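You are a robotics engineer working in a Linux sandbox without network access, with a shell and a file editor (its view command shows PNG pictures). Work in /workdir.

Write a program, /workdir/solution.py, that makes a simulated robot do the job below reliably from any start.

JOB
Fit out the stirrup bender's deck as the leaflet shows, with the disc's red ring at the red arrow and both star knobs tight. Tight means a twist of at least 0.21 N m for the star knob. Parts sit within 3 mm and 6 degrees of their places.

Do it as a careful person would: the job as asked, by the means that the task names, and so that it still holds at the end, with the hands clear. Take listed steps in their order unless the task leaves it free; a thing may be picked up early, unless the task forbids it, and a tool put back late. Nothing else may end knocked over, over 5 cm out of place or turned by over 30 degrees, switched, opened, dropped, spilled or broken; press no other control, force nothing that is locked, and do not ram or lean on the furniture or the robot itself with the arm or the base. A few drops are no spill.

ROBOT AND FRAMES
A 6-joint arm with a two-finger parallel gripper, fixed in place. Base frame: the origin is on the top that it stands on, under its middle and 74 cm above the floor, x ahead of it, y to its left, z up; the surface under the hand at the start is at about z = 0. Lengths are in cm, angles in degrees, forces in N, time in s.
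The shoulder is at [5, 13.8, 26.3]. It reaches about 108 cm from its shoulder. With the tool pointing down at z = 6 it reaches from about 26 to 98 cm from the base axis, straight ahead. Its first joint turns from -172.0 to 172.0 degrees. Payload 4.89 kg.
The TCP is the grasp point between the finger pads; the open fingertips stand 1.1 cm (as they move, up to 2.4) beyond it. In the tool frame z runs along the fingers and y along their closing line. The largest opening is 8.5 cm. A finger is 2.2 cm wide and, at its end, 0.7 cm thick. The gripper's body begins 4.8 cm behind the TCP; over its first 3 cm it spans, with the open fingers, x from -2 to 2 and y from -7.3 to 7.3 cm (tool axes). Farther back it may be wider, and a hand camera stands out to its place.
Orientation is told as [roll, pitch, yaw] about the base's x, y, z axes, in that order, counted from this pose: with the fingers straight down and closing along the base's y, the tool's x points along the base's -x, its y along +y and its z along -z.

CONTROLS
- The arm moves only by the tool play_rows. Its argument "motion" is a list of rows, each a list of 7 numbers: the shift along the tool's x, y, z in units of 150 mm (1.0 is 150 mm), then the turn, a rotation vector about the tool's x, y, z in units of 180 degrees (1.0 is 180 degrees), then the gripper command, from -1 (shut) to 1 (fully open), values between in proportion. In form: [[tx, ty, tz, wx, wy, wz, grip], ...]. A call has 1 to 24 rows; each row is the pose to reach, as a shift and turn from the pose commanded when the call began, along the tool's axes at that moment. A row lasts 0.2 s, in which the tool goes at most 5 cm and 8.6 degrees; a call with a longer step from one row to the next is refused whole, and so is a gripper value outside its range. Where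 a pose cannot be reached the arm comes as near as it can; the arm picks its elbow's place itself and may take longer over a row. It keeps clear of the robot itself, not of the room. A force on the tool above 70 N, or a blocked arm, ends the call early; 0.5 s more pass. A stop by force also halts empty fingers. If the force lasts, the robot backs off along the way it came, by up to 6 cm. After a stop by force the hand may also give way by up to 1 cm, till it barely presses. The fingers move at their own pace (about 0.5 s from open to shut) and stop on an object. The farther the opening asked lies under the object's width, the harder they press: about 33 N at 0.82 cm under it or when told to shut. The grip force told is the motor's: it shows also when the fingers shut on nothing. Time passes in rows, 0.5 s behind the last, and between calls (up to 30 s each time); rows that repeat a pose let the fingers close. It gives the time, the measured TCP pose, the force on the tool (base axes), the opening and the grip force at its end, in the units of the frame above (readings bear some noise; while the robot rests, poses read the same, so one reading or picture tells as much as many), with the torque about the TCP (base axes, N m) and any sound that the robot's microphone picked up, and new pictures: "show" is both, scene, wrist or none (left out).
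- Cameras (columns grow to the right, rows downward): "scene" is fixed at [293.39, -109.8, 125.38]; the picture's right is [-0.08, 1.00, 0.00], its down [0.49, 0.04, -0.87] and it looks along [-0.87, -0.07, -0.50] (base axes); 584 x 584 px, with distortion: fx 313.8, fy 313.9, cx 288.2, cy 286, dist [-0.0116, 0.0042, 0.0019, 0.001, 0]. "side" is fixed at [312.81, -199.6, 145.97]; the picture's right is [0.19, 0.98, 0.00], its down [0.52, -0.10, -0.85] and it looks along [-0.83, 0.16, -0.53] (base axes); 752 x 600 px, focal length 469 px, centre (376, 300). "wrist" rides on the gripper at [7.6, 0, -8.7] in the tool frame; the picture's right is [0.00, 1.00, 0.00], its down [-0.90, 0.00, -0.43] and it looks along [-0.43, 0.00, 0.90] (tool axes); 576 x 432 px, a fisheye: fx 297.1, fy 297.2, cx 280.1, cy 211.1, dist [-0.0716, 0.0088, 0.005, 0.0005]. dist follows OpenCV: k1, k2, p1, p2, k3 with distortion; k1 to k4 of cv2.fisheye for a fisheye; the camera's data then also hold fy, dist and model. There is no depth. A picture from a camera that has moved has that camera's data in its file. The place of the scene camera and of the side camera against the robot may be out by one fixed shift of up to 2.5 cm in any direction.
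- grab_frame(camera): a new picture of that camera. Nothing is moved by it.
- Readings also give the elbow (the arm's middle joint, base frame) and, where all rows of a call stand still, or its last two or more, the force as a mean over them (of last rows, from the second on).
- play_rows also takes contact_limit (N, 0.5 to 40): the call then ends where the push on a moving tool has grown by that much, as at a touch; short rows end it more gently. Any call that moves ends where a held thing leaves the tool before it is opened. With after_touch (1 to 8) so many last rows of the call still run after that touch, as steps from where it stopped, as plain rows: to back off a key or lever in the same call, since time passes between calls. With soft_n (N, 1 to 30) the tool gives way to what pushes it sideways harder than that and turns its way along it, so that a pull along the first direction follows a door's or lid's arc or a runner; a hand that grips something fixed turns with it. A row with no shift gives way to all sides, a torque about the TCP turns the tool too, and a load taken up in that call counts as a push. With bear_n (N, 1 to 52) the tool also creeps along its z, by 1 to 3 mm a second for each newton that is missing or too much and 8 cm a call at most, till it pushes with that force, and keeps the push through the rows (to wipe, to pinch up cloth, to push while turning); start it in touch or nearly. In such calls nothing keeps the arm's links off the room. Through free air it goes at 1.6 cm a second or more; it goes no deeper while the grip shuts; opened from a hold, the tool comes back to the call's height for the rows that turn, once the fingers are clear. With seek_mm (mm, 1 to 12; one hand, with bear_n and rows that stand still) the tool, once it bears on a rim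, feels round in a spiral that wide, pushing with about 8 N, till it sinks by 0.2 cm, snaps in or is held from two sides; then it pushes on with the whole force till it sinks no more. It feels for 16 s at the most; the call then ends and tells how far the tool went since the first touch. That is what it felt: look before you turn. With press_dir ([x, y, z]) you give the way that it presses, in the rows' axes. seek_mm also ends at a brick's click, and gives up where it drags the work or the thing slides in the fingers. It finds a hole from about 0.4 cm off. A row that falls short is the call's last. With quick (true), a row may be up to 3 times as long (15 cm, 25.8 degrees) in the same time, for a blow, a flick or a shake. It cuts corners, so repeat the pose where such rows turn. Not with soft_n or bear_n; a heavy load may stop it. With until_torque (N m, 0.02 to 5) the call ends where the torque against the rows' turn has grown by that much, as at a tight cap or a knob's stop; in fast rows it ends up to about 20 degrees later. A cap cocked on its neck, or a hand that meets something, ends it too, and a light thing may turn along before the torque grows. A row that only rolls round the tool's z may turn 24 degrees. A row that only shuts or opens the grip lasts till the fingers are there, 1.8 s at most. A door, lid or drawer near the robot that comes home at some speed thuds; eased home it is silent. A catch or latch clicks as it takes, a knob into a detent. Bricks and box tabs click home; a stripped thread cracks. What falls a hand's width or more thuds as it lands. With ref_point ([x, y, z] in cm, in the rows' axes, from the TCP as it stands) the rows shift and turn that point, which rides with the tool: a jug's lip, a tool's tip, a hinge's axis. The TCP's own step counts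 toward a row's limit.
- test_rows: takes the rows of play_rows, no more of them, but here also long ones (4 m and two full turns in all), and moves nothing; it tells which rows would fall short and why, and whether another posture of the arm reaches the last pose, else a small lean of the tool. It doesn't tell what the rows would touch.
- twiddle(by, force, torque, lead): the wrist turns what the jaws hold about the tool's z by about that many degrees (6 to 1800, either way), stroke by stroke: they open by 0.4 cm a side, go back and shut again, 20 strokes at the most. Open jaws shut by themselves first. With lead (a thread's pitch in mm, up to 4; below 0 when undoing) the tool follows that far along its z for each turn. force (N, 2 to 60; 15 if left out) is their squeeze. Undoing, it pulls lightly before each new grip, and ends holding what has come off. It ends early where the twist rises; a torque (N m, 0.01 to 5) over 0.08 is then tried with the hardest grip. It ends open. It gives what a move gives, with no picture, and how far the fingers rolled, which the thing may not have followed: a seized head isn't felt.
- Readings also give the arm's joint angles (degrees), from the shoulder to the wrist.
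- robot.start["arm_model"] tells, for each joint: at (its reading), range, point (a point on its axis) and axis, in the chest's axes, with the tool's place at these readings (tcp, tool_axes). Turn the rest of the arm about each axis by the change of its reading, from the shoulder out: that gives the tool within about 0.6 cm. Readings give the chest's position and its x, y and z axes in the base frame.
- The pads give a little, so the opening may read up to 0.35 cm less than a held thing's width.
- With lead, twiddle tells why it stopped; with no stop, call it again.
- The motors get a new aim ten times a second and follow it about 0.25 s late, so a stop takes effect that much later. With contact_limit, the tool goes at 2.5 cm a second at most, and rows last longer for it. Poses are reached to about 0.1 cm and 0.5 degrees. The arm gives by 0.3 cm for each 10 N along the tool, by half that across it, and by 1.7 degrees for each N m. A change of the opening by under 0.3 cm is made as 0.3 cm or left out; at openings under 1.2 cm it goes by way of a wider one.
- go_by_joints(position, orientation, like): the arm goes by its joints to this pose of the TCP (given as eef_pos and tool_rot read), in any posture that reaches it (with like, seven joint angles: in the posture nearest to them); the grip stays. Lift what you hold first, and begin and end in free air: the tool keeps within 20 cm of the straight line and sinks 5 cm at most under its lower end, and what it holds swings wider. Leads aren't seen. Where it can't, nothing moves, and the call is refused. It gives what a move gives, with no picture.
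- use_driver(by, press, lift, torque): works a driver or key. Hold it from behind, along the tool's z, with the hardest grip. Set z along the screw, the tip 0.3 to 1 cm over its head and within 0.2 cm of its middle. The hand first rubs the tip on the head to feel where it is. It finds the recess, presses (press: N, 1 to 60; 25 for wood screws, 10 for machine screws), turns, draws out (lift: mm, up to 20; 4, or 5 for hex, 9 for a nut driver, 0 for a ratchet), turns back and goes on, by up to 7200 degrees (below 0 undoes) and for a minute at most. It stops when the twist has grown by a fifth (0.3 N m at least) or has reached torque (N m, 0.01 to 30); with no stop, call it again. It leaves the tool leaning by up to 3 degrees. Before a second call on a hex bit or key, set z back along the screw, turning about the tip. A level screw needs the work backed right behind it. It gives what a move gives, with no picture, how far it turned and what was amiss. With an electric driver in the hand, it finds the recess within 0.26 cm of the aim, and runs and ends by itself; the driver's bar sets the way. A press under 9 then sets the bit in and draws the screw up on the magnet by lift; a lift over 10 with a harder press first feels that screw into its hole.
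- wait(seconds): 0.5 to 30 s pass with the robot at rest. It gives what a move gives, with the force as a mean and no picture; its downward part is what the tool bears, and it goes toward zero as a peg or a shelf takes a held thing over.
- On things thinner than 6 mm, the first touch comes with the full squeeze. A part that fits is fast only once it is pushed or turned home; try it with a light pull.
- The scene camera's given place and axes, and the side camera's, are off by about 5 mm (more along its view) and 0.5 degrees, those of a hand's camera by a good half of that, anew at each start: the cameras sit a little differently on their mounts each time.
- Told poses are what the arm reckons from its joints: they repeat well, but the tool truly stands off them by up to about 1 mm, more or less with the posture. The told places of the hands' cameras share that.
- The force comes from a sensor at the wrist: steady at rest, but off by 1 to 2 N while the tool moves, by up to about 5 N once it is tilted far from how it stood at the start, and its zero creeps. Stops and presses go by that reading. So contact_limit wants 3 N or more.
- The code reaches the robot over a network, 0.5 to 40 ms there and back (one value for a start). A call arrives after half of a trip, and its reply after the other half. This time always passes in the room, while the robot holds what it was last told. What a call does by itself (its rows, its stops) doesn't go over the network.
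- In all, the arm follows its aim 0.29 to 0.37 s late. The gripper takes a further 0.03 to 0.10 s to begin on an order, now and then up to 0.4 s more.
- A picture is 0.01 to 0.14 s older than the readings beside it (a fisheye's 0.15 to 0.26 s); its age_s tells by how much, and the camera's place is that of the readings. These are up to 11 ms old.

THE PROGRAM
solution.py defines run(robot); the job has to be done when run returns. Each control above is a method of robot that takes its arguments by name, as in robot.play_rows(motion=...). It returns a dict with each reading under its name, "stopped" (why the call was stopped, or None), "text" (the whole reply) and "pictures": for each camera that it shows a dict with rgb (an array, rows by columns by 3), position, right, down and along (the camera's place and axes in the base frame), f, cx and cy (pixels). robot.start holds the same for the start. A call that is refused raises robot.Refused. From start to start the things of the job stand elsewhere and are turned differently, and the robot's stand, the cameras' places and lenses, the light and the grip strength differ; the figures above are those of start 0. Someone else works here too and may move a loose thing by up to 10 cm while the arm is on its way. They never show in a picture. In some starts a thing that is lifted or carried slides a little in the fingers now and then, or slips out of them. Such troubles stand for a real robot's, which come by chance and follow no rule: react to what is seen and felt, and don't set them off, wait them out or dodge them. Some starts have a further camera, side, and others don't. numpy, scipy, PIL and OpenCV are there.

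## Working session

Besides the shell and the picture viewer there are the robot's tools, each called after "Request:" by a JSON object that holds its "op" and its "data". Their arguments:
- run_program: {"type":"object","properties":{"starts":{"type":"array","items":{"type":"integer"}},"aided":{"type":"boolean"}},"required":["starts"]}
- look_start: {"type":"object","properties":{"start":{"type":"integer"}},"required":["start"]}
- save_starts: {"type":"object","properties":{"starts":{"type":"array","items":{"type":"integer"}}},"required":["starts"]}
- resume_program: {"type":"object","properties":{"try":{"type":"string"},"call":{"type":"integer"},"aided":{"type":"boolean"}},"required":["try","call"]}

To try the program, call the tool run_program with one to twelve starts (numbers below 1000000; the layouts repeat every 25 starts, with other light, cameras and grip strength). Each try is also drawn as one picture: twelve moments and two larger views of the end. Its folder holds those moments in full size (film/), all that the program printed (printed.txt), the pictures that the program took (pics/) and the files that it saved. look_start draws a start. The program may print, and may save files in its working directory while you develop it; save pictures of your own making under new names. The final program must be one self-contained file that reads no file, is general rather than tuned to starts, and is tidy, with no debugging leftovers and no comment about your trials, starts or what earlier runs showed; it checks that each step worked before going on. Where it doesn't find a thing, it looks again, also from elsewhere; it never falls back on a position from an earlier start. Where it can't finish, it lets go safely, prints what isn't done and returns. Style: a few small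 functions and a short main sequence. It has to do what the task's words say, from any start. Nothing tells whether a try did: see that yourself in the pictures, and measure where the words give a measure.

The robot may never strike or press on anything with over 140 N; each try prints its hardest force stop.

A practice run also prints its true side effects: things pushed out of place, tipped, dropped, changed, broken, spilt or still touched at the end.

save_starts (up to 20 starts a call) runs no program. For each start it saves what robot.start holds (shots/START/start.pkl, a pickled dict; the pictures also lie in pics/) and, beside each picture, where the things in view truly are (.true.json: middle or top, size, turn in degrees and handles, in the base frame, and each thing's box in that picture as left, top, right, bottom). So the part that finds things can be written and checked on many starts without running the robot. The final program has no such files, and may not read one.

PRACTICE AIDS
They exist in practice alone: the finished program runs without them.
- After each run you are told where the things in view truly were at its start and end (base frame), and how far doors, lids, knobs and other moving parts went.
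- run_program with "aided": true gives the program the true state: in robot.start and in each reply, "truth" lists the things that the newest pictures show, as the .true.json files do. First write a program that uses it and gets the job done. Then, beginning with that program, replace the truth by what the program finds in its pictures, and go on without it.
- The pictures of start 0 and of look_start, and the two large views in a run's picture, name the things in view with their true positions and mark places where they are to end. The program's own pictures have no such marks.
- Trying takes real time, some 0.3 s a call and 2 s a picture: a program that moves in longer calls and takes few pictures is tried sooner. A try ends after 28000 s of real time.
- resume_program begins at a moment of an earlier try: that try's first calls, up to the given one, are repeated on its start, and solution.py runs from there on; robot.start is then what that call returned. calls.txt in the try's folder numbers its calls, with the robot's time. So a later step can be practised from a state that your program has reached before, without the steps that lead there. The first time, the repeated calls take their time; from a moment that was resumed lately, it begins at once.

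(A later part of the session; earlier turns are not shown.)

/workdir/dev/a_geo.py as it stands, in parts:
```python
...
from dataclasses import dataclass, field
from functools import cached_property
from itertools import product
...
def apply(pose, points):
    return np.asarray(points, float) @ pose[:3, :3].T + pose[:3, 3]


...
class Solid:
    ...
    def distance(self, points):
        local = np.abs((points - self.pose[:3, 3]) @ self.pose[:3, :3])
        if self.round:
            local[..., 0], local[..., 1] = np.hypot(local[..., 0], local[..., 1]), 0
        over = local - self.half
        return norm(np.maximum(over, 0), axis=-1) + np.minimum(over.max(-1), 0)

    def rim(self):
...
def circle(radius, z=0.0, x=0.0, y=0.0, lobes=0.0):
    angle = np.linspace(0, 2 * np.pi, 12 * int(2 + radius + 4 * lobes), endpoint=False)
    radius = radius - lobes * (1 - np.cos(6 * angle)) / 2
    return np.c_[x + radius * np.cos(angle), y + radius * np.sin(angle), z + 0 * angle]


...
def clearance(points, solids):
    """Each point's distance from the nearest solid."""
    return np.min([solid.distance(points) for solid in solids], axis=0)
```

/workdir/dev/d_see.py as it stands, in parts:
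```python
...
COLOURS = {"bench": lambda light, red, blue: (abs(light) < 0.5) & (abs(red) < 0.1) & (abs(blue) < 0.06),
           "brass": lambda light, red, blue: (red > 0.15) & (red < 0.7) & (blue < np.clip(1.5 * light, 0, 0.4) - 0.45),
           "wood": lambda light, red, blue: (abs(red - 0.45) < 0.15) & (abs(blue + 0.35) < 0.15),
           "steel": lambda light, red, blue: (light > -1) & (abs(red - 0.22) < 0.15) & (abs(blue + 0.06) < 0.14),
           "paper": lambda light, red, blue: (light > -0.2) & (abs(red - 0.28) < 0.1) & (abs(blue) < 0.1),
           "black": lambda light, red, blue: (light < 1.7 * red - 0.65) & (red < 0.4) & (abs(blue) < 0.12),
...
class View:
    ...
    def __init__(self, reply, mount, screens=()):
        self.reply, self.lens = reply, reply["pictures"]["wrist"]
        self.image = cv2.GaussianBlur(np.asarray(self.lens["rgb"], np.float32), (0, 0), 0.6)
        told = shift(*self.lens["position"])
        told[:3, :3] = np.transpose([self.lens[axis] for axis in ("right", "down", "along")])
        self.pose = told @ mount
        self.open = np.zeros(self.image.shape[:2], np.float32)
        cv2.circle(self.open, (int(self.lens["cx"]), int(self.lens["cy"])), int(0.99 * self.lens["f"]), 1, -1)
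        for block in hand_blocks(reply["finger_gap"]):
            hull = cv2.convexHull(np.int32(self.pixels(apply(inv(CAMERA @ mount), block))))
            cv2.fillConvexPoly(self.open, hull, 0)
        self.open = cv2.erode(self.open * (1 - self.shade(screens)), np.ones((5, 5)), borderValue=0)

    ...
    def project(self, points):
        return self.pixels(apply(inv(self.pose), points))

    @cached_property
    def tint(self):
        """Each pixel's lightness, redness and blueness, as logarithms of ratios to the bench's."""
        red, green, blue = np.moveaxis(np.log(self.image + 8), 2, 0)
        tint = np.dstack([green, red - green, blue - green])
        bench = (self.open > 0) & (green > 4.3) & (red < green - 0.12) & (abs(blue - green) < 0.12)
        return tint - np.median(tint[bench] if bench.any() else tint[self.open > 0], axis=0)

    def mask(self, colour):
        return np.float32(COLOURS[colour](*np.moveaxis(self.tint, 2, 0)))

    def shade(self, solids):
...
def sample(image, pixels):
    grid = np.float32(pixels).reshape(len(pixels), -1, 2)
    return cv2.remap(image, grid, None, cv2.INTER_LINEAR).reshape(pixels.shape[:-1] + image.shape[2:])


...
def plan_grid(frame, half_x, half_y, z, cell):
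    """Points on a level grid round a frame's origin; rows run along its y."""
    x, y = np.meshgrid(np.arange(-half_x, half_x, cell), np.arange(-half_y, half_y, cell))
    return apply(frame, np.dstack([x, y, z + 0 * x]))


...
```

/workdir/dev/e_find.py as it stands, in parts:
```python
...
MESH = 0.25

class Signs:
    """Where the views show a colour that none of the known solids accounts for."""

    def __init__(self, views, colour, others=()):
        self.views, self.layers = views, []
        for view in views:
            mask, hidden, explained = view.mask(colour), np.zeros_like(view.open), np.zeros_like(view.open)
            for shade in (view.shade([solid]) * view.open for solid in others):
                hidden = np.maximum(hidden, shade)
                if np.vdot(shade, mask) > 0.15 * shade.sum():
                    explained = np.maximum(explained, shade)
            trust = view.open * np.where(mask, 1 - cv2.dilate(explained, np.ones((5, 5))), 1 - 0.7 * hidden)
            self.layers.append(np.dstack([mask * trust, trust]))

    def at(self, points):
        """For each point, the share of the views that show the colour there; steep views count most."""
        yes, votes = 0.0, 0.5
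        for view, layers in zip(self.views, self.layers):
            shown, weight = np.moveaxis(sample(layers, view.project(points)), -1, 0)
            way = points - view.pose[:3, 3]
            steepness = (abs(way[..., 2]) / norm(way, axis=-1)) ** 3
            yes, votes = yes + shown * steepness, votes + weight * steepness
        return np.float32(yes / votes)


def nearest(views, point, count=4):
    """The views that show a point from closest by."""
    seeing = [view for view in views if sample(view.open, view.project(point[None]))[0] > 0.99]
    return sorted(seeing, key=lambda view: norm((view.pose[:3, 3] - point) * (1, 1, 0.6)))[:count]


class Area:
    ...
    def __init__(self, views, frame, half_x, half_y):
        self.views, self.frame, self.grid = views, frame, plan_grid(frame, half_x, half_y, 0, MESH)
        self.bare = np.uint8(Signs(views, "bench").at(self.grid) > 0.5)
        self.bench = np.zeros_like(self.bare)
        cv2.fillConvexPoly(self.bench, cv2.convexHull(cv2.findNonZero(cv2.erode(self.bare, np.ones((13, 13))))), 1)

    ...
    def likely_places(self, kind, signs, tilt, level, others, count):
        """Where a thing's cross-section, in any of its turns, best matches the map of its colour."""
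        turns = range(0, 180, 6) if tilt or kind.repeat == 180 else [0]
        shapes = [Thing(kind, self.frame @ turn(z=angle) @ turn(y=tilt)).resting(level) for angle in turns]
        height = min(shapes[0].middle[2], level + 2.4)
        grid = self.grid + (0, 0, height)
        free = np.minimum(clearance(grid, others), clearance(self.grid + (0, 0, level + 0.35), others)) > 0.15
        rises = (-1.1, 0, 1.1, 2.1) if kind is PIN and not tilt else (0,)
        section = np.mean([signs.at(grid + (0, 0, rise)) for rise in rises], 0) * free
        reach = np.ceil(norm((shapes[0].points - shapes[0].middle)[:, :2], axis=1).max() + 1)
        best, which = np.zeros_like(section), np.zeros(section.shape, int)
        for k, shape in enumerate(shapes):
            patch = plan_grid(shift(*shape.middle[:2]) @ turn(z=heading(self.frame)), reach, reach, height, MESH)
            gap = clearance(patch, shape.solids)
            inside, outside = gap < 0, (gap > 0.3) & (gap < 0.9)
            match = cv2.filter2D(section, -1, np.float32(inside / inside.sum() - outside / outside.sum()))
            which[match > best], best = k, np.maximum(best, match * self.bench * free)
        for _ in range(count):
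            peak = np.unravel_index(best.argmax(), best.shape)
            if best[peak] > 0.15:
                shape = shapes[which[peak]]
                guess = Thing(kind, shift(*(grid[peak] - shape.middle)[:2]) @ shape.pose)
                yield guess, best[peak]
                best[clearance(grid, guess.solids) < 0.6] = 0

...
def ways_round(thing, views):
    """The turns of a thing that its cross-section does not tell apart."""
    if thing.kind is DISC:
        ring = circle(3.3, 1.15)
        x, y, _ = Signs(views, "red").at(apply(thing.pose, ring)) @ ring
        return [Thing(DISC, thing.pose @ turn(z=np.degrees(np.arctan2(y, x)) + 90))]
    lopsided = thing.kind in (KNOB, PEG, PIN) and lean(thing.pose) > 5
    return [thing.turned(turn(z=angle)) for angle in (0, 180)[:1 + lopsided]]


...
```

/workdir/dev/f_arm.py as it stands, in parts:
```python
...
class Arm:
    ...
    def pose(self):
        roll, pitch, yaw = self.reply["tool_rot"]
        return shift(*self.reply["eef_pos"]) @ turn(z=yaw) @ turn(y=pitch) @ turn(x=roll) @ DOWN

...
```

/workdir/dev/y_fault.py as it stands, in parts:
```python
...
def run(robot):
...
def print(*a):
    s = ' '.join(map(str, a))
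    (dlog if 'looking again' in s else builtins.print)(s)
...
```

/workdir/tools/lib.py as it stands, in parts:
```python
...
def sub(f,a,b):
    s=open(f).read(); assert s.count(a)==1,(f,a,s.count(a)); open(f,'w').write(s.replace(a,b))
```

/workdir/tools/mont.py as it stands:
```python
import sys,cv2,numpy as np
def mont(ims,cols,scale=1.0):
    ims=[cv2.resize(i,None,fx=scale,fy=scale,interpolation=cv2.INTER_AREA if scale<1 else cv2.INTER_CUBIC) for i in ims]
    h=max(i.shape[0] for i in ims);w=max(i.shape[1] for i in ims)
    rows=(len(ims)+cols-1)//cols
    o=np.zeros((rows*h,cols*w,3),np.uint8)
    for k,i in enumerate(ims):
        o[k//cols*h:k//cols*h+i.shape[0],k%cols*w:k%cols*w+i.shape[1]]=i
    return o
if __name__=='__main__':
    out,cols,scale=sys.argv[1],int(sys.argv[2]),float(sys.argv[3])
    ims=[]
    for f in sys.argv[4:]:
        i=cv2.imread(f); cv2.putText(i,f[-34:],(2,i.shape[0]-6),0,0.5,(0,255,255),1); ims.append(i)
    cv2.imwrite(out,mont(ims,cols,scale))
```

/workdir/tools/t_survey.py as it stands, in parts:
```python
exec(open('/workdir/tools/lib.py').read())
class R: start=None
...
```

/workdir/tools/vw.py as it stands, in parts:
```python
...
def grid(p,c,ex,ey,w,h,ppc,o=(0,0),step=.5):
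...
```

Request:
{"op": "run_program", "data": {"starts": [5,17,13,14,15,16,18,19,21,22,23,24], "aided": true}}

```text
start 5: the program ran to its end; ended at 2365 s after 1065 calls; force stops 1, the hardest at 70 N; side effects: none; picture: runs/013_start5/film.png
truly, at the start (base frame, cm): thrust washer middle [25.8, 22.5, 1.4], turned -29.0 degrees; bending disc middle [23.5, 9.0, 2.5], turned 46.0 degrees; centre sleeve middle [19.3, 24.6, 1.3], turned 4.0 degrees; angle stop peg middle [36.8, 6.4, 2.2], turned 34.0 degrees; small pin bar middle [10.1, 35.5, 0.8], turned -99.0 degrees; feed roller middle [76.5, 29.5, 1.8], turned 81.0 degrees; small pin bar middle [5.9, 15.4, 0.8], turned -73.0 degrees; pin roller middle [65.6, 13.0, 1.3], turned 41.0 degrees; feed roller middle [77.2, 34.5, 1.8], turned 81.0 degrees; star knob middle [81.1, 13.2, 1.1], turned 101.0 degrees; bending deck leaflet middle [44.6, 48.9, 13.3], turned -4.0 degrees; washer rest middle [25.8, 22.5, 0.6], turned -29.0 degrees
truly, at the end (base frame, cm): bending disc middle [49.0, 17.5, 5.9], turned 0.0 degrees; centre sleeve middle [49.1, 17.5, 6.1], turned -25.0 degrees; angle stop peg middle [49.0, 23.9, 3.7], turned -142.0 degrees; small pin bar middle [56.6, 17.5, 3.8], turned 0.0 degrees; collar pin middle [49.0, 14.2, 5.9], turned 60.0 degrees; pin roller middle [41.5, 14.2, 6.1], turned 48.0 degrees; feed roller middle [35.3, 17.6, 3.6], turned 180.0 degrees; small pin bar middle [41.4, 17.5, 3.8], turned 0.0 degrees; collar pin middle [41.4, 14.2, 5.9], turned -136.0 degrees; pin roller middle [49.0, 14.2, 6.1], turned 119.0 degrees; feed roller middle [76.9, 34.4, 2.4], turned 77.0 degrees; star knob middle [41.4, 23.7, 5.7], turned 35.0 degrees; star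 knob middle [56.6, 23.7, 5.7], turned 126.0 degrees; pin holder middle [76.0, 20.5, 0.8], turned 0.0 degrees; roller rest middle [76.9, 31.9, 1.0], turned -10.0 degrees; bending deck leaflet middle [44.6, 48.9, 13.3], turned -4.0 degrees
FAILED feed roller 748 stopped in row 19: the force on the tool passed its limit at 70 N (the readings are from after the stop); the commanded pose is now the measured one
The deck is fitted out and both knobs are tight.
2361s 1065 calls
VERDICT [('feed roller', 22.07)] 0.12

start 17: the program did not end by itself; ended at 81 s after 63 calls; force stops 0; side effects: none; picture: runs/013_start17/film.png
truly, at the start (base frame, cm): thrust washer middle [17.6, 38.1, 1.4], turned 2.0 degrees; bending disc middle [34.1, 1.2, 2.5], turned -158.0 degrees; centre sleeve middle [26.1, 39.6, 1.3], turned -99.0 degrees; small pin bar middle [3.8, 14.5, 0.8], turned -99.0 degrees; collar pin middle [74.1, 34.4, 2.4], turned -48.0 degrees; pin roller middle [66.8, 5.2, 1.3], turned 110.0 degrees; feed roller middle [60.7, 34.2, 1.8], turned 74.0 degrees; small pin bar middle [2.9, 41.9, 0.8], turned 102.0 degrees; collar pin middle [40.9, 12.5, 2.4], turned 80.0 degrees; feed roller middle [62.1, 39.0, 1.8], turned 74.0 degrees; star knob middle [86.8, 23.5, 1.1], turned 137.0 degrees; bending deck leaflet middle [39.3, 54.0, 13.3], turned 1.0 degrees; washer rest middle [17.6, 38.1, 0.6], turned 2.0 degrees
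truly, at the end (base frame, cm): thrust washer middle [17.6, 38.1, 1.4], turned 2.0 degrees; bending disc middle [34.1, 1.2, 2.5], turned -158.0 degrees; centre sleeve middle [26.1, 39.6, 1.3], turned -99.0 degrees; angle stop peg middle [72.4, 10.9, 2.2], turned 151.0 degrees; small pin bar middle [3.8, 14.5, 0.8], turned -99.0 degrees; pin roller middle [66.8, 5.2, 1.3], turned 110.0 degrees; feed roller middle [60.7, 34.2, 1.8], turned 74.0 degrees; small pin bar middle [2.9, 41.9, 0.8], turned 102.0 degrees; collar pin middle [40.9, 12.5, 2.4], turned 80.0 degrees; pin roller middle [61.3, 17.6, 1.3], turned -14.0 degrees; feed roller middle [62.1, 39.0, 1.8], turned 74.0 degrees; star knob middle [82.2, 10.9, 1.1], turned 137.0 degrees; star knob middle [86.8, 23.5, 1.1], turned 137.0 degrees; bending deck leaflet middle [39.3, 54.0, 13.3], turned 1.0 degrees; roller rest middle [61.4, 36.6, 1.0], turned -16.0 degrees; pin holder middle [66.0, 25.5, 0.8], turned 0.0 degrees

start 13: the program ran to its end; ended at 2326 s after 1008 calls; force stops 0; side effects: none; picture: runs/013_start13/film.png
truly, at the start (base frame, cm): thrust washer middle [52.3, 12.4, 1.4], turned -73.0 degrees; bending disc middle [33.2, -0.6, 2.5], turned 51.0 degrees; centre sleeve middle [61.7, 3.2, 1.3], turned 124.0 degrees; angle stop peg middle [73.9, -8.2, 2.2], turned -28.0 degrees; small pin bar middle [31.4, 16.6, 0.8], turned -37.0 degrees; collar pin middle [48.9, -26.7, 2.4], turned -74.0 degrees; pin roller middle [58.9, -53.7, 1.3], turned 178.0 degrees; feed roller middle [75.3, -21.9, 1.8], turned 44.0 degrees; small pin bar middle [12.3, 23.2, 0.8], turned 74.0 degrees; pin roller middle [81.1, -31.6, 1.3], turned 39.0 degrees; feed roller middle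 [78.8, -18.4, 1.8], turned 44.0 degrees; star knob middle [91.5, -20.8, 1.1], turned -27.0 degrees; washer rest middle [52.3, 12.4, 0.6], turned -73.0 degrees; pin holder middle [71.8, -28.6, 0.8], turned -45.0 degrees
truly, at the end (base frame, cm): bending disc middle [50.5, -11.7, 5.9], turned -45.0 degrees; centre sleeve middle [50.5, -11.7, 6.1], turned 20.0 degrees; angle stop peg middle [55.1, -7.1, 3.7], turned 16.0 degrees; small pin bar middle [55.9, -17.0, 3.8], turned -45.0 degrees; collar pin middle [48.9, -26.7, 2.4], turned -74.0 degrees; pin roller middle [48.3, -14.0, 5.9], turned -77.0 degrees; feed roller middle [60.3, -21.3, 3.6], turned 135.0 degrees; small pin bar middle [45.2, -6.3, 3.8], turned 135.0 degrees; pin roller middle [42.9, -8.6, 5.9], turned 72.0 degrees; feed roller middle [40.9, -1.9, 3.6], turned 135.0 degrees; star knob middle [60.3, -12.7, 5.7], turned 89.0 degrees; star knob middle [49.6, -1.9, 5.7], turned 25.0 degrees; pin holder middle [71.8, -28.6, 0.8], turned -45.0 degrees; roller rest middle [77.0, -20.2, 1.0], turned -46.0 degrees; washer rest middle [52.3, 12.3, 0.6], turned -73.0 degrees
FAILED collar pin 921 the collar pin could not be fitted
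FAILED collar pin 949 stopped in row 16: the arm was blocked (hand on something outside); the commanded pose is now the measured one
The deck is fitted out and both knobs are tight.
2238s 1008 calls
VERDICT [('collar pin', 13.22), ('collar pin', 19.43)] 0.23

start 14: the program ran to its end; ended at 281 s after 163 calls; force stops 0; side effects: none; picture: runs/013_start14/film.png
truly, at the start (base frame, cm): thrust washer middle [36.4, -13.8, 1.4], turned -82.0 degrees; bending disc middle [23.3, -20.5, 2.5], turned 16.0 degrees; centre sleeve middle [47.4, -6.2, 1.3], turned 113.0 degrees; small pin bar middle [29.9, -5.7, 0.8], turned -34.0 degrees; collar pin middle [69.9, -31.3, 2.4], turned -175.0 degrees; pin roller middle [61.2, -17.0, 1.3], turned 23.0 degrees; feed roller middle [78.0, -37.7, 1.8], turned 59.0 degrees; small pin bar middle [28.5, 20.0, 0.8], turned 50.0 degrees; pin roller middle [76.6, -24.2, 1.3], turned 110.0 degrees; feed roller middle [80.6, -33.4, 1.8], turned 59.0 degrees; star knob middle [85.5, -43.5, 1.1], turned 157.0 degrees; star knob middle [91.9, -38.1, 1.1], turned -123.0 degrees; washer rest middle [36.4, -13.8, 0.6], turned -82.0 degrees; pin holder middle [71.8, -42.8, 0.8], turned -45.0 degrees
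truly, at the end (base frame, cm): thrust washer middle [50.6, -25.8, 3.2], turned -157.0 degrees; bending disc middle [13.7, -20.0, 2.5], turned 19.0 degrees; small pin bar middle [29.9, -5.7, 0.8], turned -34.0 degrees; collar pin middle [69.9, -31.3, 2.4], turned -175.0 degrees; pin roller middle [61.2, -17.0, 1.3], turned 23.0 degrees; feed roller middle [78.0, -37.7, 1.8], turned 59.0 degrees; small pin bar middle [28.5, 20.0, 0.8], turned 50.0 degrees; pin roller middle [76.6, -24.2, 1.3], turned 110.0 degrees; feed roller middle [80.6, -33.4, 1.8], turned 59.0 degrees; star knob middle [85.5, -43.5, 1.1], turned 157.0 degrees; star knob middle [91.9, -38.1, 1.1], turned -123.0 degrees; washer rest middle [36.4, -13.8, 0.6], turned -82.0 degrees
   thing = area.find(kind, cell.solids(), fallen and bool(kind.width))
  File "solution.py", line 1353, in g
    try: r = f(*a, **k)
             ~^^^^^^^^^
  File "solution.py", line 616, in find
    for way in ways_round(guess, views):
               ~~~~~~~~~~^^^^^^^^^^^^^^
  File "solution.py", line 641, in ways_round
    x, y, _ = Signs(views, "red").at(apply(thing.pose, ring)) @ ring
              ~~~~~~~~~~~~~~~~~~~~~~~~~~~~~~~~~~~~~~~~~~~~~~~~^~~~~~
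ValueError: matmul: Input operand 0 does not have enough dimensions (has 0, gufunc core with signature (n?,k),(k,m?)->(n?,m?) requires 1)

722s 163 calls
VERDICT [('bending disc', 37.47), ('pin bar', 21.46), ('pin bar', 36.57), ('star knob', 45.43), ('star knob', 30.55), ('feed roller', 42.97), ('feed roller', 17.97), ('stop peg', 99.0), ('centre sleeve', 20.44), ('collar pin', 22.15), ('collar pin', 28.55), ('pin roller', 17.76), ('pin roller', 19.81)] 0.04

start 15: the program ran to its end; ended at 2549 s after 1173 calls; force stops 0; side effects: none; picture: runs/013_start15/film.png
truly, at the start (base frame, cm): thrust washer middle [19.3, 37.8, 1.4], turned 20.0 degrees; bending disc middle [23.6, 21.6, 2.5], turned 54.0 degrees; centre sleeve middle [33.9, 41.1, 1.3], turned 40.0 degrees; small pin bar middle [10.1, 47.6, 0.8], turned 161.0 degrees; collar pin middle [55.8, 46.8, 2.4], turned 122.0 degrees; feed roller middle [70.2, 41.1, 1.8], turned 83.0 degrees; small pin bar middle [26.5, 39.0, 0.8], turned 1.0 degrees; pin roller middle [49.2, 44.8, 1.3], turned 137.0 degrees; feed roller middle [70.8, 46.1, 1.8], turned 83.0 degrees; washer rest middle [19.3, 37.8, 0.6], turned 20.0 degrees; bending deck leaflet middle [42.1, 60.9, 13.3], turned 2.0 degrees
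truly, at the end (base frame, cm): bending disc middle [44.0, 27.5, 5.9], turned 1.0 degrees; centre sleeve middle [44.0, 27.5, 6.1], turned 3.0 degrees; angle stop peg middle [44.0, 33.9, 3.7], turned -12.0 degrees; small pin bar middle [36.4, 27.5, 3.8], turned 0.0 degrees; collar pin middle [36.4, 24.2, 5.9], turned 107.0 degrees; pin roller middle [44.0, 24.2, 6.1], turned 0.0 degrees; feed roller middle [30.3, 27.5, 3.6], turned 180.0 degrees; small pin bar middle [51.6, 27.5, 3.8], turned -1.0 degrees; collar pin middle [44.0, 24.2, 5.9], turned -10.0 degrees; pin roller middle [36.4, 24.2, 6.1], turned 90.0 degrees; feed roller middle [71.1, 46.0, 1.8], turned 82.0 degrees; star knob middle [51.6, 33.7, 5.7], turned -26.0 degrees; star knob middle [36.4, 33.7, 5.7], turned 147.0 degrees; pin holder middle [71.0, 30.5, 0.8], turned 0.0 degrees; roller rest middle [70.6, 43.5, 1.0], turned -9.0 degrees; washer rest middle [18.9, 37.7, 0.6], turned 16.0 degrees
FAILED feed roller 775 no feed roller was found
The deck is fitted out and both knobs are tight.
2586s 1173 calls
VERDICT [('feed roller', 22.93)] 0.13

start 16: the program ran to its end; ended at 3010 s after 1303 calls; force stops 1, the hardest at 70 N; side effects: none; picture: runs/013_start16/film.png
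truly, at the start (base frame, cm): thrust washer middle [26.3, 28.4, 1.4], turned -35.0 degrees; bending disc middle [38.1, 12.2, 2.5], turned 54.0 degrees; small pin bar middle [15.5, 27.6, 0.8], turned -36.0 degrees; collar pin middle [45.6, 40.7, 2.4], turned -80.0 degrees; pin roller middle [93.7, 20.3, 1.3], turned -29.0 degrees; feed roller middle [79.1, 39.5, 1.8], turned 98.0 degrees; small pin bar middle [24.4, 53.0, 0.8], turned 60.0 degrees; feed roller middle [78.5, 44.5, 1.8], turned 98.0 degrees; star knob middle [80.5, 1.9, 1.1], turned 36.0 degrees; star knob middle [87.3, 13.2, 1.1], turned 89.0 degrees; washer rest middle [26.3, 28.4, 0.6], turned -35.0 degrees
truly, at the end (base frame, cm): bending disc middle [54.0, 27.5, 5.9], turned 0.0 degrees; centre sleeve middle [54.1, 27.5, 6.1], turned -150.0 degrees; angle stop peg middle [54.0, 33.9, 3.7], turned 178.0 degrees; small pin bar middle [61.6, 27.4, 3.8], turned 180.0 degrees; collar pin middle [46.4, 24.1, 5.9], turned -96.0 degrees; pin roller middle [54.0, 24.1, 6.1], turned 39.0 degrees; feed roller middle [40.4, 27.6, 3.6], turned 180.0 degrees; small pin bar middle [46.4, 27.5, 3.8], turned 180.0 degrees; collar pin middle [54.0, 24.2, 5.9], turned 148.0 degrees; pin roller middle [46.4, 24.1, 6.1], turned 60.0 degrees; feed roller middle [78.6, 44.0, 2.1], turned 102.0 degrees; star knob middle [46.4, 33.7, 5.7], turned 60.0 degrees; star knob middle [61.6, 33.7, 5.7], turned 96.0 degrees; pin holder middle [81.0, 30.5, 0.8], turned 0.0 degrees; roller rest middle [78.9, 41.1, 1.0], turned 8.0 degrees; washer rest middle [26.3, 28.3, 0.6], turned -35.0 degrees
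FAILED feed roller 845 no feed roller was found
The deck is fitted out and both knobs are tight.
2858s 1303 calls
VERDICT [('feed roller', 19.86)] 0.18

start 18: the program ran to its end; ended at 2737 s after 1210 calls; force stops 1, the hardest at 105 N; side effects: none; picture: runs/013_start18/film.png
truly, at the start (base frame, cm): thrust washer middle [33.0, 11.8, 1.4], turned -50.0 degrees; bending disc middle [26.3, -15.8, 2.5], turned -116.0 degrees; centre sleeve middle [44.7, 11.8, 1.3], turned 116.0 degrees; angle stop peg middle [51.7, -24.9, 2.2], turned -173.0 degrees; small pin bar middle [10.9, 20.6, 0.8], turned -13.0 degrees; collar pin middle [61.9, -1.6, 2.4], turned 159.0 degrees; pin roller middle [38.0, -17.7, 1.3], turned 23.0 degrees; feed roller middle [67.9, -12.3, 1.8], turned 41.0 degrees; small pin bar middle [27.1, 42.5, 0.8], turned 97.0 degrees; collar pin middle [50.9, -28.8, 2.4], turned -142.0 degrees; pin roller middle [59.1, -6.8, 1.3], turned 31.0 degrees; feed roller middle [71.6, -9.0, 1.8], turned 41.0 degrees; star knob middle [82.8, -15.4, 1.1], turned -45.0 degrees; star knob middle [64.3, -35.0, 1.1], turned 57.0 degrees
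truly, at the end (base frame, cm): bending disc middle [43.5, -4.6, 5.9], turned -45.0 degrees; centre sleeve middle [43.5, -4.6, 6.1], turned -136.0 degrees; angle stop peg middle [48.0, -0.1, 3.7], turned 156.0 degrees; small pin bar middle [48.8, -10.0, 3.8], turned -45.0 degrees; collar pin middle [35.8, -1.5, 5.9], turned -137.0 degrees; pin roller middle [35.7, -1.5, 6.1], turned 100.0 degrees; feed roller middle [33.9, 5.1, 3.6], turned 135.0 degrees; small pin bar middle [38.1, 0.8, 3.8], turned 135.0 degrees; collar pin middle [41.2, -6.9, 5.9], turned -52.0 degrees; pin roller middle [41.2, -6.9, 6.1], turned 60.0 degrees; feed roller middle [71.8, -8.6, 1.8], turned 39.0 degrees; star knob middle [53.2, -5.6, 5.7], turned 29.0 degrees; star knob middle [42.5, 5.2, 5.7], turned 45.0 degrees; pin holder middle [64.7, -21.6, 0.8], turned -45.0 degrees; roller rest middle [69.9, -10.3, 1.0], turned -51.0 degrees; washer rest middle [33.0, 11.8, 0.6], turned -50.0 degrees
FAILED feed roller 760 stopped in row 2: the force on the tool passed its limit at 105 N (the readings are from after the stop); the commanded pose is now the measured one
The deck is fitted out and both knobs are tight.
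2679s 1210 calls
VERDICT [('feed roller', 19.55)] 0.18

start 19: the program ran to its end; ended at 3200 s after 1469 calls; force stops 0; side effects: none; picture: runs/013_start19/film.png
truly, at the start (base frame, cm): thrust washer middle [23.9, 42.0, 1.4], turned -23.0 degrees; bending disc middle [19.5, 17.4, 2.5], turned 79.0 degrees; centre sleeve middle [29.8, 18.1, 1.3], turned 96.0 degrees; angle stop peg middle [80.9, 19.2, 2.2], turned -130.0 degrees; small pin bar middle [-4.5, 44.6, 0.8], turned -128.0 degrees; collar pin middle [49.1, 40.9, 2.4], turned 21.0 degrees; pin roller middle [53.8, 8.0, 1.3], turned 107.0 degrees; feed roller middle [60.1, 38.7, 1.8], turned 112.0 degrees; small pin bar middle [10.5, 32.8, 0.8], turned -121.0 degrees; pin roller middle [41.8, 13.3, 1.3], turned 108.0 degrees; feed roller middle [58.2, 43.3, 1.8], turned 112.0 degrees; star knob middle [71.1, 13.4, 1.1], turned -114.0 degrees; star knob middle [73.4, 19.7, 1.1], turned -180.0 degrees
truly, at the end (base frame, cm): bending disc middle [44.0, 27.5, 5.9], turned 0.0 degrees; centre sleeve middle [44.0, 27.4, 6.1], turned 140.0 degrees; angle stop peg middle [44.0, 33.9, 3.7], turned -72.0 degrees; small pin bar middle [36.4, 27.5, 3.8], turned -180.0 degrees; collar pin middle [36.4, 24.2, 5.9], turned 5.0 degrees; pin roller middle [36.4, 24.2, 6.1], turned 110.0 degrees; feed roller middle [58.5, 40.7, 1.5], turned -18.0 degrees; small pin bar middle [51.6, 27.5, 3.8], turned 0.0 degrees; collar pin middle [44.0, 24.1, 5.9], turned -27.0 degrees; pin roller middle [44.0, 24.1, 6.1], turned -177.0 degrees; feed roller middle [30.3, 27.5, 3.6], turned -180.0 degrees; star knob middle [51.6, 33.7, 5.7], turned 90.0 degrees; star knob middle [36.4,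 33.7, 5.7], turned 119.0 degrees; roller rest middle [59.8, 39.4, 1.0], turned 17.0 degrees; pin holder middle [71.0, 30.5, 0.8], turned 0.0 degrees; washer rest middle [23.9, 42.0, 0.6], turned -24.0 degrees
FAILED feed roller 934 no feed roller was found
The deck is fitted out and both knobs are tight.
3060s 1469 calls
VERDICT [('feed roller', 13.43)] 0.12

start 21: the program ran to its end; ended at 874 s after 495 calls; force stops 0; side effects: none; picture: runs/013_start21/film.png
truly, at the start (base frame, cm): thrust washer middle [25.5, 22.8, 1.4], turned 23.0 degrees; bending disc middle [36.3, 5.6, 2.5], turned 59.0 degrees; centre sleeve middle [16.6, 50.5, 1.3], turned -110.0 degrees; angle stop peg middle [66.3, 23.5, 2.2], turned 9.0 degrees; small pin bar middle [15.3, 29.8, 0.8], turned 3.0 degrees; collar pin middle [42.3, 47.3, 2.4], turned 123.0 degrees; feed roller middle [57.4, 39.9, 1.8], turned 62.0 degrees; small pin bar middle [1.3, 24.7, 0.8], turned 15.0 degrees; collar pin middle [69.6, 36.1, 2.4], turned 102.0 degrees; pin roller middle [47.4, 15.8, 1.3], turned -124.0 degrees; feed roller middle [59.8, 44.3, 1.8], turned 62.0 degrees; star knob middle [72.4, 19.9, 1.1], turned 134.0 degrees
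truly, at the end (base frame, cm): bending disc middle [44.0, 27.5, 5.9], turned 0.0 degrees; centre sleeve middle [16.6, 50.5, 1.3], turned -110.0 degrees; angle stop peg middle [66.3, 23.5, 2.2], turned 9.0 degrees; small pin bar middle [26.4, 34.2, 1.1], turned 151.0 degrees; collar pin middle [42.3, 47.3, 2.4], turned 123.0 degrees; pin roller middle [86.7, 27.5, 1.3], turned -29.0 degrees; feed roller middle [57.4, 39.9, 1.8], turned 62.0 degrees; small pin bar middle [36.4, 27.5, 3.8], turned 0.0 degrees; collar pin middle [69.6, 36.1, 2.4], turned 102.0 degrees; pin roller middle [47.4, 15.8, 1.3], turned -124.0 degrees; feed roller middle [59.8, 44.3, 1.8], turned 62.0 degrees; star knob middle [72.4, 19.9, 1.1], turned 134.0 degrees; star knob middle [85.1, 35.7, 1.1], turned -101.0 degrees; bending deck leaflet middle [45.5, 60.8, 13.3], turned 3.0 degrees; roller rest middle [58.5, 42.0, 1.0], turned -28.0 degrees; pin holder middle [71.0, 30.5, 0.8], turned 0.0 degrees
FAILED pin bar 495 no pin bar was found
Stopped: no pin bar was found. Not fitted: pin bar, star knob, star knob, feed roller, feed roller, stop peg, centre sleeve, collar pin, collar pin, pin roller, pin roller
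1166s 495 calls
VERDICT [('pin bar', 15.14), ('star knob', 38.89), ('star knob', 25.43), ('feed roller', 29.89), ('feed roller', 12.52), ('stop peg', 24.7), ('centre sleeve', 36.03), ('collar pin', 23.38), ('collar pin', 24.07), ('pin roller', 10.28), ('pin roller', 14.71)] 0.1

start 22: the program ran to its end; ended at 335 s after 209 calls; force stops 1, the hardest at 93 N; side effects: none; picture: runs/013_start22/film.png
truly, at the start (base frame, cm): thrust washer middle [38.1, -17.5, 1.4], turned -101.0 degrees; bending disc middle [23.3, -19.9, 2.5], turned -90.0 degrees; centre sleeve middle [41.6, -27.3, 1.3], turned -154.0 degrees; angle stop peg middle [36.7, -75.9, 2.2], turned 145.0 degrees; small pin bar middle [19.4, -8.9, 0.8], turned -117.0 degrees; collar pin middle [41.1, -46.6, 0.7], turned 92.0 degrees; pin roller middle [34.9, -92.9, 1.3], turned -162.0 degrees; feed roller middle [41.2, -67.9, 1.8], turned 5.0 degrees; small pin bar middle [35.8, -0.4, 0.8], turned 9.0 degrees; collar pin middle [33.1, -60.6, 2.4], turned -48.0 degrees; pin roller middle [18.0, -62.6, 1.3], turned 125.0 degrees; feed roller middle [46.2, -67.5, 1.8], turned 5.0 degrees; star knob middle [15.3, -79.0, 1.1], turned 163.0 degrees; star knob middle [25.4, -81.2, 1.1], turned -4.0 degrees; bending deck leaflet middle [60.9, -42.9, 13.3], turned -91.0 degrees; washer rest middle [38.1, -17.5, 0.6], turned -101.0 degrees
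truly, at the end (base frame, cm): bending disc middle [27.5, -44.0, 5.9], turned -90.0 degrees; centre sleeve middle [41.6, -27.3, 1.3], turned -154.0 degrees; small pin bar middle [54.5, -10.1, 0.8], turned -59.0 degrees; pin roller middle [34.9, -92.9, 1.3], turned -162.0 degrees; feed roller middle [41.2, -67.9, 1.8], turned 5.0 degrees; small pin bar middle [35.8, -0.4, 0.8], turned 9.0 degrees; feed roller middle [46.2, -67.5, 1.8], turned 5.0 degrees; star knob middle [15.3, -79.0, 1.1], turned 163.0 degrees; star knob middle [25.4, -81.2, 1.1], turned -4.0 degrees; bending deck leaflet middle [60.9, -42.9, 13.3], turned -91.0 degrees; washer rest middle [38.2, -17.5, 0.6], turned -101.0 degrees
FAILED pin bar 209 stopped in row 3: the force on the tool passed its limit at 93 N (the readings are from after the stop); the commanded pose is now the measured one
Stopped: stopped in row 3: the force on the tool passed its limit at 93 N (the readings are from after the stop); the commanded pose is now the measured one. Not fitted: pin bar, pin bar, star knob, star knob, feed roller, feed roller, stop peg, centre sleeve, collar pin, collar pin, pin roller, pin roller
733s 209 calls
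VERDICT [('pin bar', 25.78), ('pin bar', 40.72), ('star knob', 45.71), ('star knob', 31.01), ('feed roller', 39.95), ('feed roller', 17.1), ('stop peg', 99.0), ('centre sleeve', 22.4), ('collar pin', 17.78), ('collar pin', 20.3), ('pin roller', 50.2), ('pin roller', 57.62)] 0.12

start 23: the program did not end by itself; ended at 94 s after 71 calls; force stops 0; side effects: none; picture: runs/013_start23/film.png
truly, at the start (base frame, cm): thrust washer middle [39.9, 2.8, 1.4], turned -44.0 degrees; bending disc middle [40.7, -30.8, 2.5], turned -132.0 degrees; angle stop peg middle [69.2, -50.1, 2.2], turned -169.0 degrees; small pin bar middle [40.0, 23.6, 0.8], turned 73.0 degrees; pin roller middle [49.3, -33.2, 1.3], turned -169.0 degrees; feed roller middle [83.2, -29.3, 1.8], turned 24.0 degrees; small pin bar middle [58.3, 2.6, 0.8], turned -129.0 degrees; collar pin middle [77.5, -19.0, 2.4], turned 150.0 degrees; pin roller middle [59.0, -46.1, 1.3], turned 99.0 degrees; feed roller middle [87.8, -27.3, 1.8], turned 24.0 degrees; star knob middle [78.6, -49.3, 1.1], turned 165.0 degrees; star knob middle [75.1, -58.1, 1.1], turned 116.0 degrees
truly, at the end (base frame, cm): bending disc middle [40.7, -30.8, 2.5], turned -132.0 degrees; centre sleeve middle [66.2, -9.4, 1.3], turned 20.0 degrees; angle stop peg middle [69.2, -50.1, 2.2], turned -169.0 degrees; small pin bar middle [40.0, 23.6, 0.8], turned 73.0 degrees; collar pin middle [71.7, -16.8, 2.4], turned 146.0 degrees; pin roller middle [49.3, -33.2, 1.3], turned -169.0 degrees; feed roller middle [83.2, -29.3, 1.8], turned 24.0 degrees; small pin bar middle [58.3, 2.6, 0.8], turned -129.0 degrees; collar pin middle [77.5, -19.0, 2.4], turned 150.0 degrees; pin roller middle [59.0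, -46.1, 1.3], turned 99.0 degrees; feed roller middle [87.8, -27.3, 1.8], turned 24.0 degrees; star knob middle [78.6, -49.3, 1.1], turned 165.0 degrees; star knob middle [75.1, -58.1, 1.1], turned 116.0 degrees; bending deck leaflet middle [80.0, 3.9, 13.3], turned -45.0 degrees; roller rest middle [85.5, -28.4, 1.0], turned -66.0 degrees; pin holder middle [78.8, -35.7, 0.8], turned -45.0 degrees

start 24: the program ran to its end; ended at 2267 s after 1015 calls; force stops 0; side effects: none; picture: runs/013_start24/film.png
truly, at the start (base frame, cm): thrust washer middle [34.1, 29.1, 1.4], turned -25.0 degrees; bending disc middle [31.2, 6.4, 2.5], turned -6.0 degrees; centre sleeve middle [40.9, 30.9, 1.3], turned 94.0 degrees; angle stop peg middle [66.9, 30.9, 2.2], turned 32.0 degrees; small pin bar middle [15.6, 40.5, 0.8], turned -37.0 degrees; collar pin middle [58.2, 3.8, 2.4], turned -38.0 degrees; feed roller middle [77.2, 27.2, 1.8], turned 101.0 degrees; small pin bar middle [7.8, 18.5, 0.8], turned 19.0 degrees; collar pin middle [69.5, 14.5, 2.4], turned -176.0 degrees; pin roller middle [50.3, 1.9, 1.3], turned 116.0 degrees; feed roller middle [76.2, 32.2, 1.8], turned 101.0 degrees; star knob middle [89.4, 19.4, 1.1], turned -109.0 degrees; bending deck leaflet middle [45.6, 47.7, 13.3], turned 8.0 degrees; washer rest middle [34.1, 29.1, 0.6], turned -25.0 degrees
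truly, at the end (base frame, cm): bending disc middle [49.0, 17.5, 5.9], turned 0.0 degrees; centre sleeve middle [49.0, 17.5, 6.1], turned 48.0 degrees; angle stop peg middle [49.0, 23.9, 3.7], turned 92.0 degrees; small pin bar middle [56.6, 17.5, 3.8], turned 180.0 degrees; collar pin middle [49.0, 14.2, 5.9], turned 102.0 degrees; pin roller middle [41.4, 14.2, 6.1], turned 41.0 degrees; feed roller middle [35.3, 17.4, 3.6], turned 180.0 degrees; small pin bar middle [41.4, 17.5, 3.8], turned 0.0 degrees; collar pin middle [41.4, 14.2, 5.9], turned -177.0 degrees; pin roller middle [49.0, 14.2, 6.1], turned -31.0 degrees; feed roller middle [62.7, 17.6, 3.6], turned 180.0 degrees; star knob middle [56.6, 23.7, 5.7], turned -92.0 degrees; star knob middle [41.4, 23.7, 5.7], turned -136.0 degrees; pin holder middle [76.0, 20.5, 0.8], turned 0.0 degrees; roller rest middle [76.7, 29.7, 1.0], turned 11.0 degrees; washer rest middle [33.9, 29.4, 0.6], turned -29.0 degrees
The deck is fitted out and both knobs are tight.
2256s 1015 calls
VERDICT ok 0.12
```

```bash
cd /workdir; ls runs/013_start17; cat runs/013_start17/printed.txt runs/013_start23/printed.txt; tail -2 runs/013_start17/calls.txt | cut -c1-200; grep -h "\] survey" runs/013_start*/dev.txt | head -20 | tr '\n' ' '; free -g; nproc; ls -la --time-style=full-iso runs/013_start17/pics | tail -2; ls -la --time-style=full-iso runs/013_start17; cat /sys/fs/cgroup/memory.max /sys/fs/cgroup/memory.events /sys/fs/cgroup/cpu.max 2>/dev/null
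```

```text
calls.txt
film
film.png
pics
printed.txt
solution.py
62 79.8 s play_rows
63 80.7 s play_rows
[71] survey -> 490s [532] survey -> 67s [65] survey -> 495s [65] survey -> 479s [490] survey -> 112s [575] survey -> 117s [635] survey -> 122s [715] survey -> 150s [775] survey -> 135s [840] survey -> 66s [75] survey -> 408s [488] survey -> 115s [576] survey -> 135s [662] survey -> 113s [723] survey -> 164s [784] survey -> 114s [845] survey -> 144s [62] survey -> 490s [587] survey -> 106s [672] survey -> 137s                total        used        free      shared  buff/cache   available
Mem:               3           0           3           0           0           3
Swap:              0           0           0
2
-rw-r--r-- 1 agent agent    266 1970-01-01 00:00:00.000000000 +0000 075_wrist.json
-rw-r--r-- 1 agent agent 363231 1970-01-01 00:00:00.000000000 +0000 075_wrist.png
total 1112
drwxr-xr-x  4 agent agent    4096 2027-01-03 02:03:31.405833981 +0000 .
drwxr-xr-x 39 agent agent    4096 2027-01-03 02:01:12.129828106 +0000 ..
-rw-r--r--  1 agent agent    1244 1970-01-01 00:00:00.000000000 +0000 calls.txt
drwxr-xr-x  2 agent agent    4096 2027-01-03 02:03:30.669833950 +0000 film
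-rw-r--r--  1 agent agent 1045148 1970-01-01 00:00:00.000000000 +0000 film.png
drwxr-xr-x  2 agent agent    4096 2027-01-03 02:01:53.931834454 +0000 pics
-rw-r--r--  1 agent agent       0 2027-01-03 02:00:54.190960184 +0000 printed.txt
-rw-r--r--  1 agent agent   67551 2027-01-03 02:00:53.640639510 +0000 solution.py
```

```bash
cd /workdir && (dmesg 2>/dev/null | grep -i -E "oom|killed" | tail -3); /usr/bin/time -v python3 tools/t_survey.py 010_start1 2>&1 | grep -E "Maximum res|missing" || python3 -c "
import resource,subprocess;subprocess.run('python3 tools/t_survey.py 010_start1',shell=True);print(resource.getrusage(resource.RUSAGE_CHILDREN).ru_maxrss)"
python3 - <<'E'
exec(open('/workdir/tools/lib.py').read())
f='dev/a_geo.py'
sub(f,'from functools import cached_property','from functools import cached_property, reduce')
sub(f,'return np.min([solid.distance(points) for solid in solids], axis=0)','return reduce(np.minimum, (solid.distance(points) for solid in solids))')
sub(f,'''        local = np.abs((points - self.pose[:3, 3]) @ self.pose[:3, :3])
        if self.round:
            local[..., 0], local[..., 1] = np.hypot(local[..., 0], local[..., 1]), 0
        over = local - self.half
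        return norm(np.maximum(over, 0), axis=-1) + np.minimum(over.max(-1), 0)
''','''        x, y, z = np.abs((points - self.pose[:3, 3]) @ self.pose[:3, :3]).T
        x, y = (np.sqrt(x * x + y * y), 0) if self.round else (x, y)
        over = x - self.half[0], y - self.half[1], z - self.half[2]
        return (np.sqrt(sum(np.maximum(d, 0) ** 2 for d in over)) + np.minimum(reduce(np.maximum, over), 0)).T
''')
f='dev/d_see.py'
sub(f,'cv2.GaussianBlur(np.asarray(self.lens["rgb"], np.float32), (0, 0), 0.6)','cv2.GaussianBlur(np.ascontiguousarray(self.lens["rgb"], np.uint8), (0, 0), 0.6)')
sub(f,'self.open = np.zeros(self.image.shape[:2], np.float32)','self.open = np.zeros(self.image.shape[:2], np.uint8)')
sub(f,'''    def tint(self):
        """Each pixel's lightness, redness and blueness, as logarithms of ratios to the bench's."""
        red, green, blue = np.moveaxis(np.log(self.image + 8), 2, 0)
        tint = np.dstack([green, red - green, blue - green])
        bench = (self.open > 0) & (green > 4.3) & (red < green - 0.12) & (abs(blue - green) < 0.12)
        return tint - np.median(tint[bench] if bench.any() else tint[self.open > 0], axis=0)

    def mask(self, colour):
        return np.float32(COLOURS[colour](*np.moveaxis(self.tint, 2, 0)))
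''','''    def colours(self):
        """A bit for each of the COLOURS, told by the logarithms of lightness, redness and blueness against the bench."""
        red, green, blue = np.moveaxis(np.log(self.image + np.float32(8)), 2, 0)
        bench = (self.open > 0) & (green > 4.3) & (red < green - 0.12) & (abs(blue - green) < 0.12)
        tints = [tint - np.median(tint[bench] if bench.any() else tint) for tint in (green, red - green, blue - green)]
        return np.packbits([test(*tints) for test in COLOURS.values()], axis=0, bitorder="little")[0]

    def mask(self, colour):
        return (self.colours >> list(COLOURS).index(colour)) & 1
''')
sub(f,'''    return cv2.remap(image, grid, None, cv2.INTER_LINEAR).reshape(pixels.shape[:-1] + image.shape[2:])''',
'''    return np.float32(cv2.remap(image, grid, None, cv2.INTER_LINEAR)).reshape(pixels.shape[:-1] + image.shape[2:])''')
f='dev/e_find.py'
s=open(f).read(); a=s.index('class Signs'); b=s.index('def nearest')
open(f,'w').write(s[:a]+'''class Signs:
    """Where the views show a colour that none of the known solids accounts for."""

    def __init__(self, views, colour, others=()):
        self.views, self.layers = views, []
        for view in views:
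            mask, hidden, explained = view.mask(colour), np.zeros_like(view.open), np.zeros_like(view.open)
            for shade in (view.shade([solid]) & view.open for solid in others):
                hidden |= shade
                if cv2.countNonZero(shade & mask) > 0.15 * cv2.countNonZero(shade):
                    explained |= shade
            percent = view.open * np.where(mask, 100 - 100 * cv2.dilate(explained, np.ones((5, 5))), 100 - 70 * hidden)
            self.layers.append(np.dstack([mask * percent, percent]))

    def on(self, grid):
        """For each point of a grid, the share of the views that show the colour there; steep views count most."""
        coarse, yes, votes = cv2.resize(grid, None, fx=0.25, fy=0.25, interpolation=cv2.INTER_AREA), 0 * grid[..., 0], 50
        for view, layers in zip(self.views, self.layers):
            way = coarse - view.pose[:3, 3]
            pixels, steepness = (cv2.resize(np.float32(values), grid.shape[1::-1])
                                 for values in (view.project(coarse), (abs(way[..., 2]) / norm(way, axis=2)) ** 3))
            shown, weight = cv2.split(sample(layers, pixels))
            yes, votes = yes + shown * steepness, votes + weight * steepness
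        return np.float32(yes / votes)


'''+s[b:])
sub(f,'Signs(views, "bench").at(self.grid)','Signs(views, "bench").on(self.grid)')
sub(f,'signs.at(grid + (0, 0, rise))','signs.on(grid + (0, 0, rise))')
sub(f,'''        ring = circle(3.3, 1.15)
        x, y, _ = Signs(views, "red").at(apply(thing.pose, ring)) @ ring
''','''        face = plan_grid(np.eye(4), 4.5, 4.5, 1.15, MESH)
        red = Signs(views, "red").on(apply(thing.pose, face)) * (norm(face, axis=2) < 4.5)
        x, y, _ = np.tensordot(red, face)
''')
E
cat > tmp/prof.py <<'E'
import cProfile,pstats,sys,resource
sys.argv=sys.argv[1:]; cProfile.run(open(sys.argv[0]).read(),'tmp/p.prof')
import io; s=io.StringIO(); pstats.Stats('tmp/p.prof',stream=s).sort_stats('cumtime').print_stats('dev/',16); print('\n'.join(l[:120] for l in s.getvalue().split('\n')[7:])); print(resource.getrusage(0).ru_maxrss)
E
python3 tmp/prof.py tools/t_survey.py 010_start1
```

```text
010_start1 leaflet 11 [-0.1  0.3] -0.5 s0.64 t2 disc 0 missing [] 715 t41
549108
010_start1 leaflet 11 [-0.1  0.3] -0.5 s0.63 t2 disc 0 missing [] 708 t22

   ncalls  tottime  percall  cumtime  percall filename:lineno(function)
        1    0.002    0.002   19.580   19.580 /workdir/dev/h_cell.py:142(take_stock)
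       17    0.005    0.000   19.577    1.152 /workdir/dev/e_find.py:77(find)
      221    0.019    0.000   11.155    0.050 /workdir/dev/d_see.py:172(measure)
       62    0.000    0.000    6.399    0.103 /workdir/dev/d_see.py:199(best_of)
      183    0.001    0.000    6.399    0.035 /workdir/dev/e_find.py:85(<genexpr>)
       84    0.190    0.002    5.895    0.070 /workdir/dev/e_find.py:52(likely_places)
    68496    3.930    0.000    5.467    0.000 /workdir/dev/a_geo.py:78(distance)
       23    0.291    0.013    4.664    0.203 /workdir/dev/e_find.py:9(__init__)
      220    0.127    0.001    4.105    0.019 /workdir/dev/d_see.py:151(sweep)
      441    0.002    0.000    4.043    0.009 /workdir/dev/d_see.py:162(traces_of)
     2310    0.004    0.000    4.040    0.002 /workdir/dev/d_see.py:163(<genexpr>)
     1869    0.030    0.000    4.037    0.002 /workdir/dev/d_see.py:101(__init__)
    13595    0.130    0.000    3.906    0.000 /workdir/dev/e_find.py:13(<genexpr>)
    13257    0.233    0.000    3.850    0.000 /workdir/dev/d_see.py:51(shade)
     2313    0.002    0.000    3.582    0.002 /workdir/dev/a_geo.py:114(clearance)
    10104    0.006    0.000    3.486    0.000 /workdir/dev/a_geo.py:116(<genexpr>)



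206416
```

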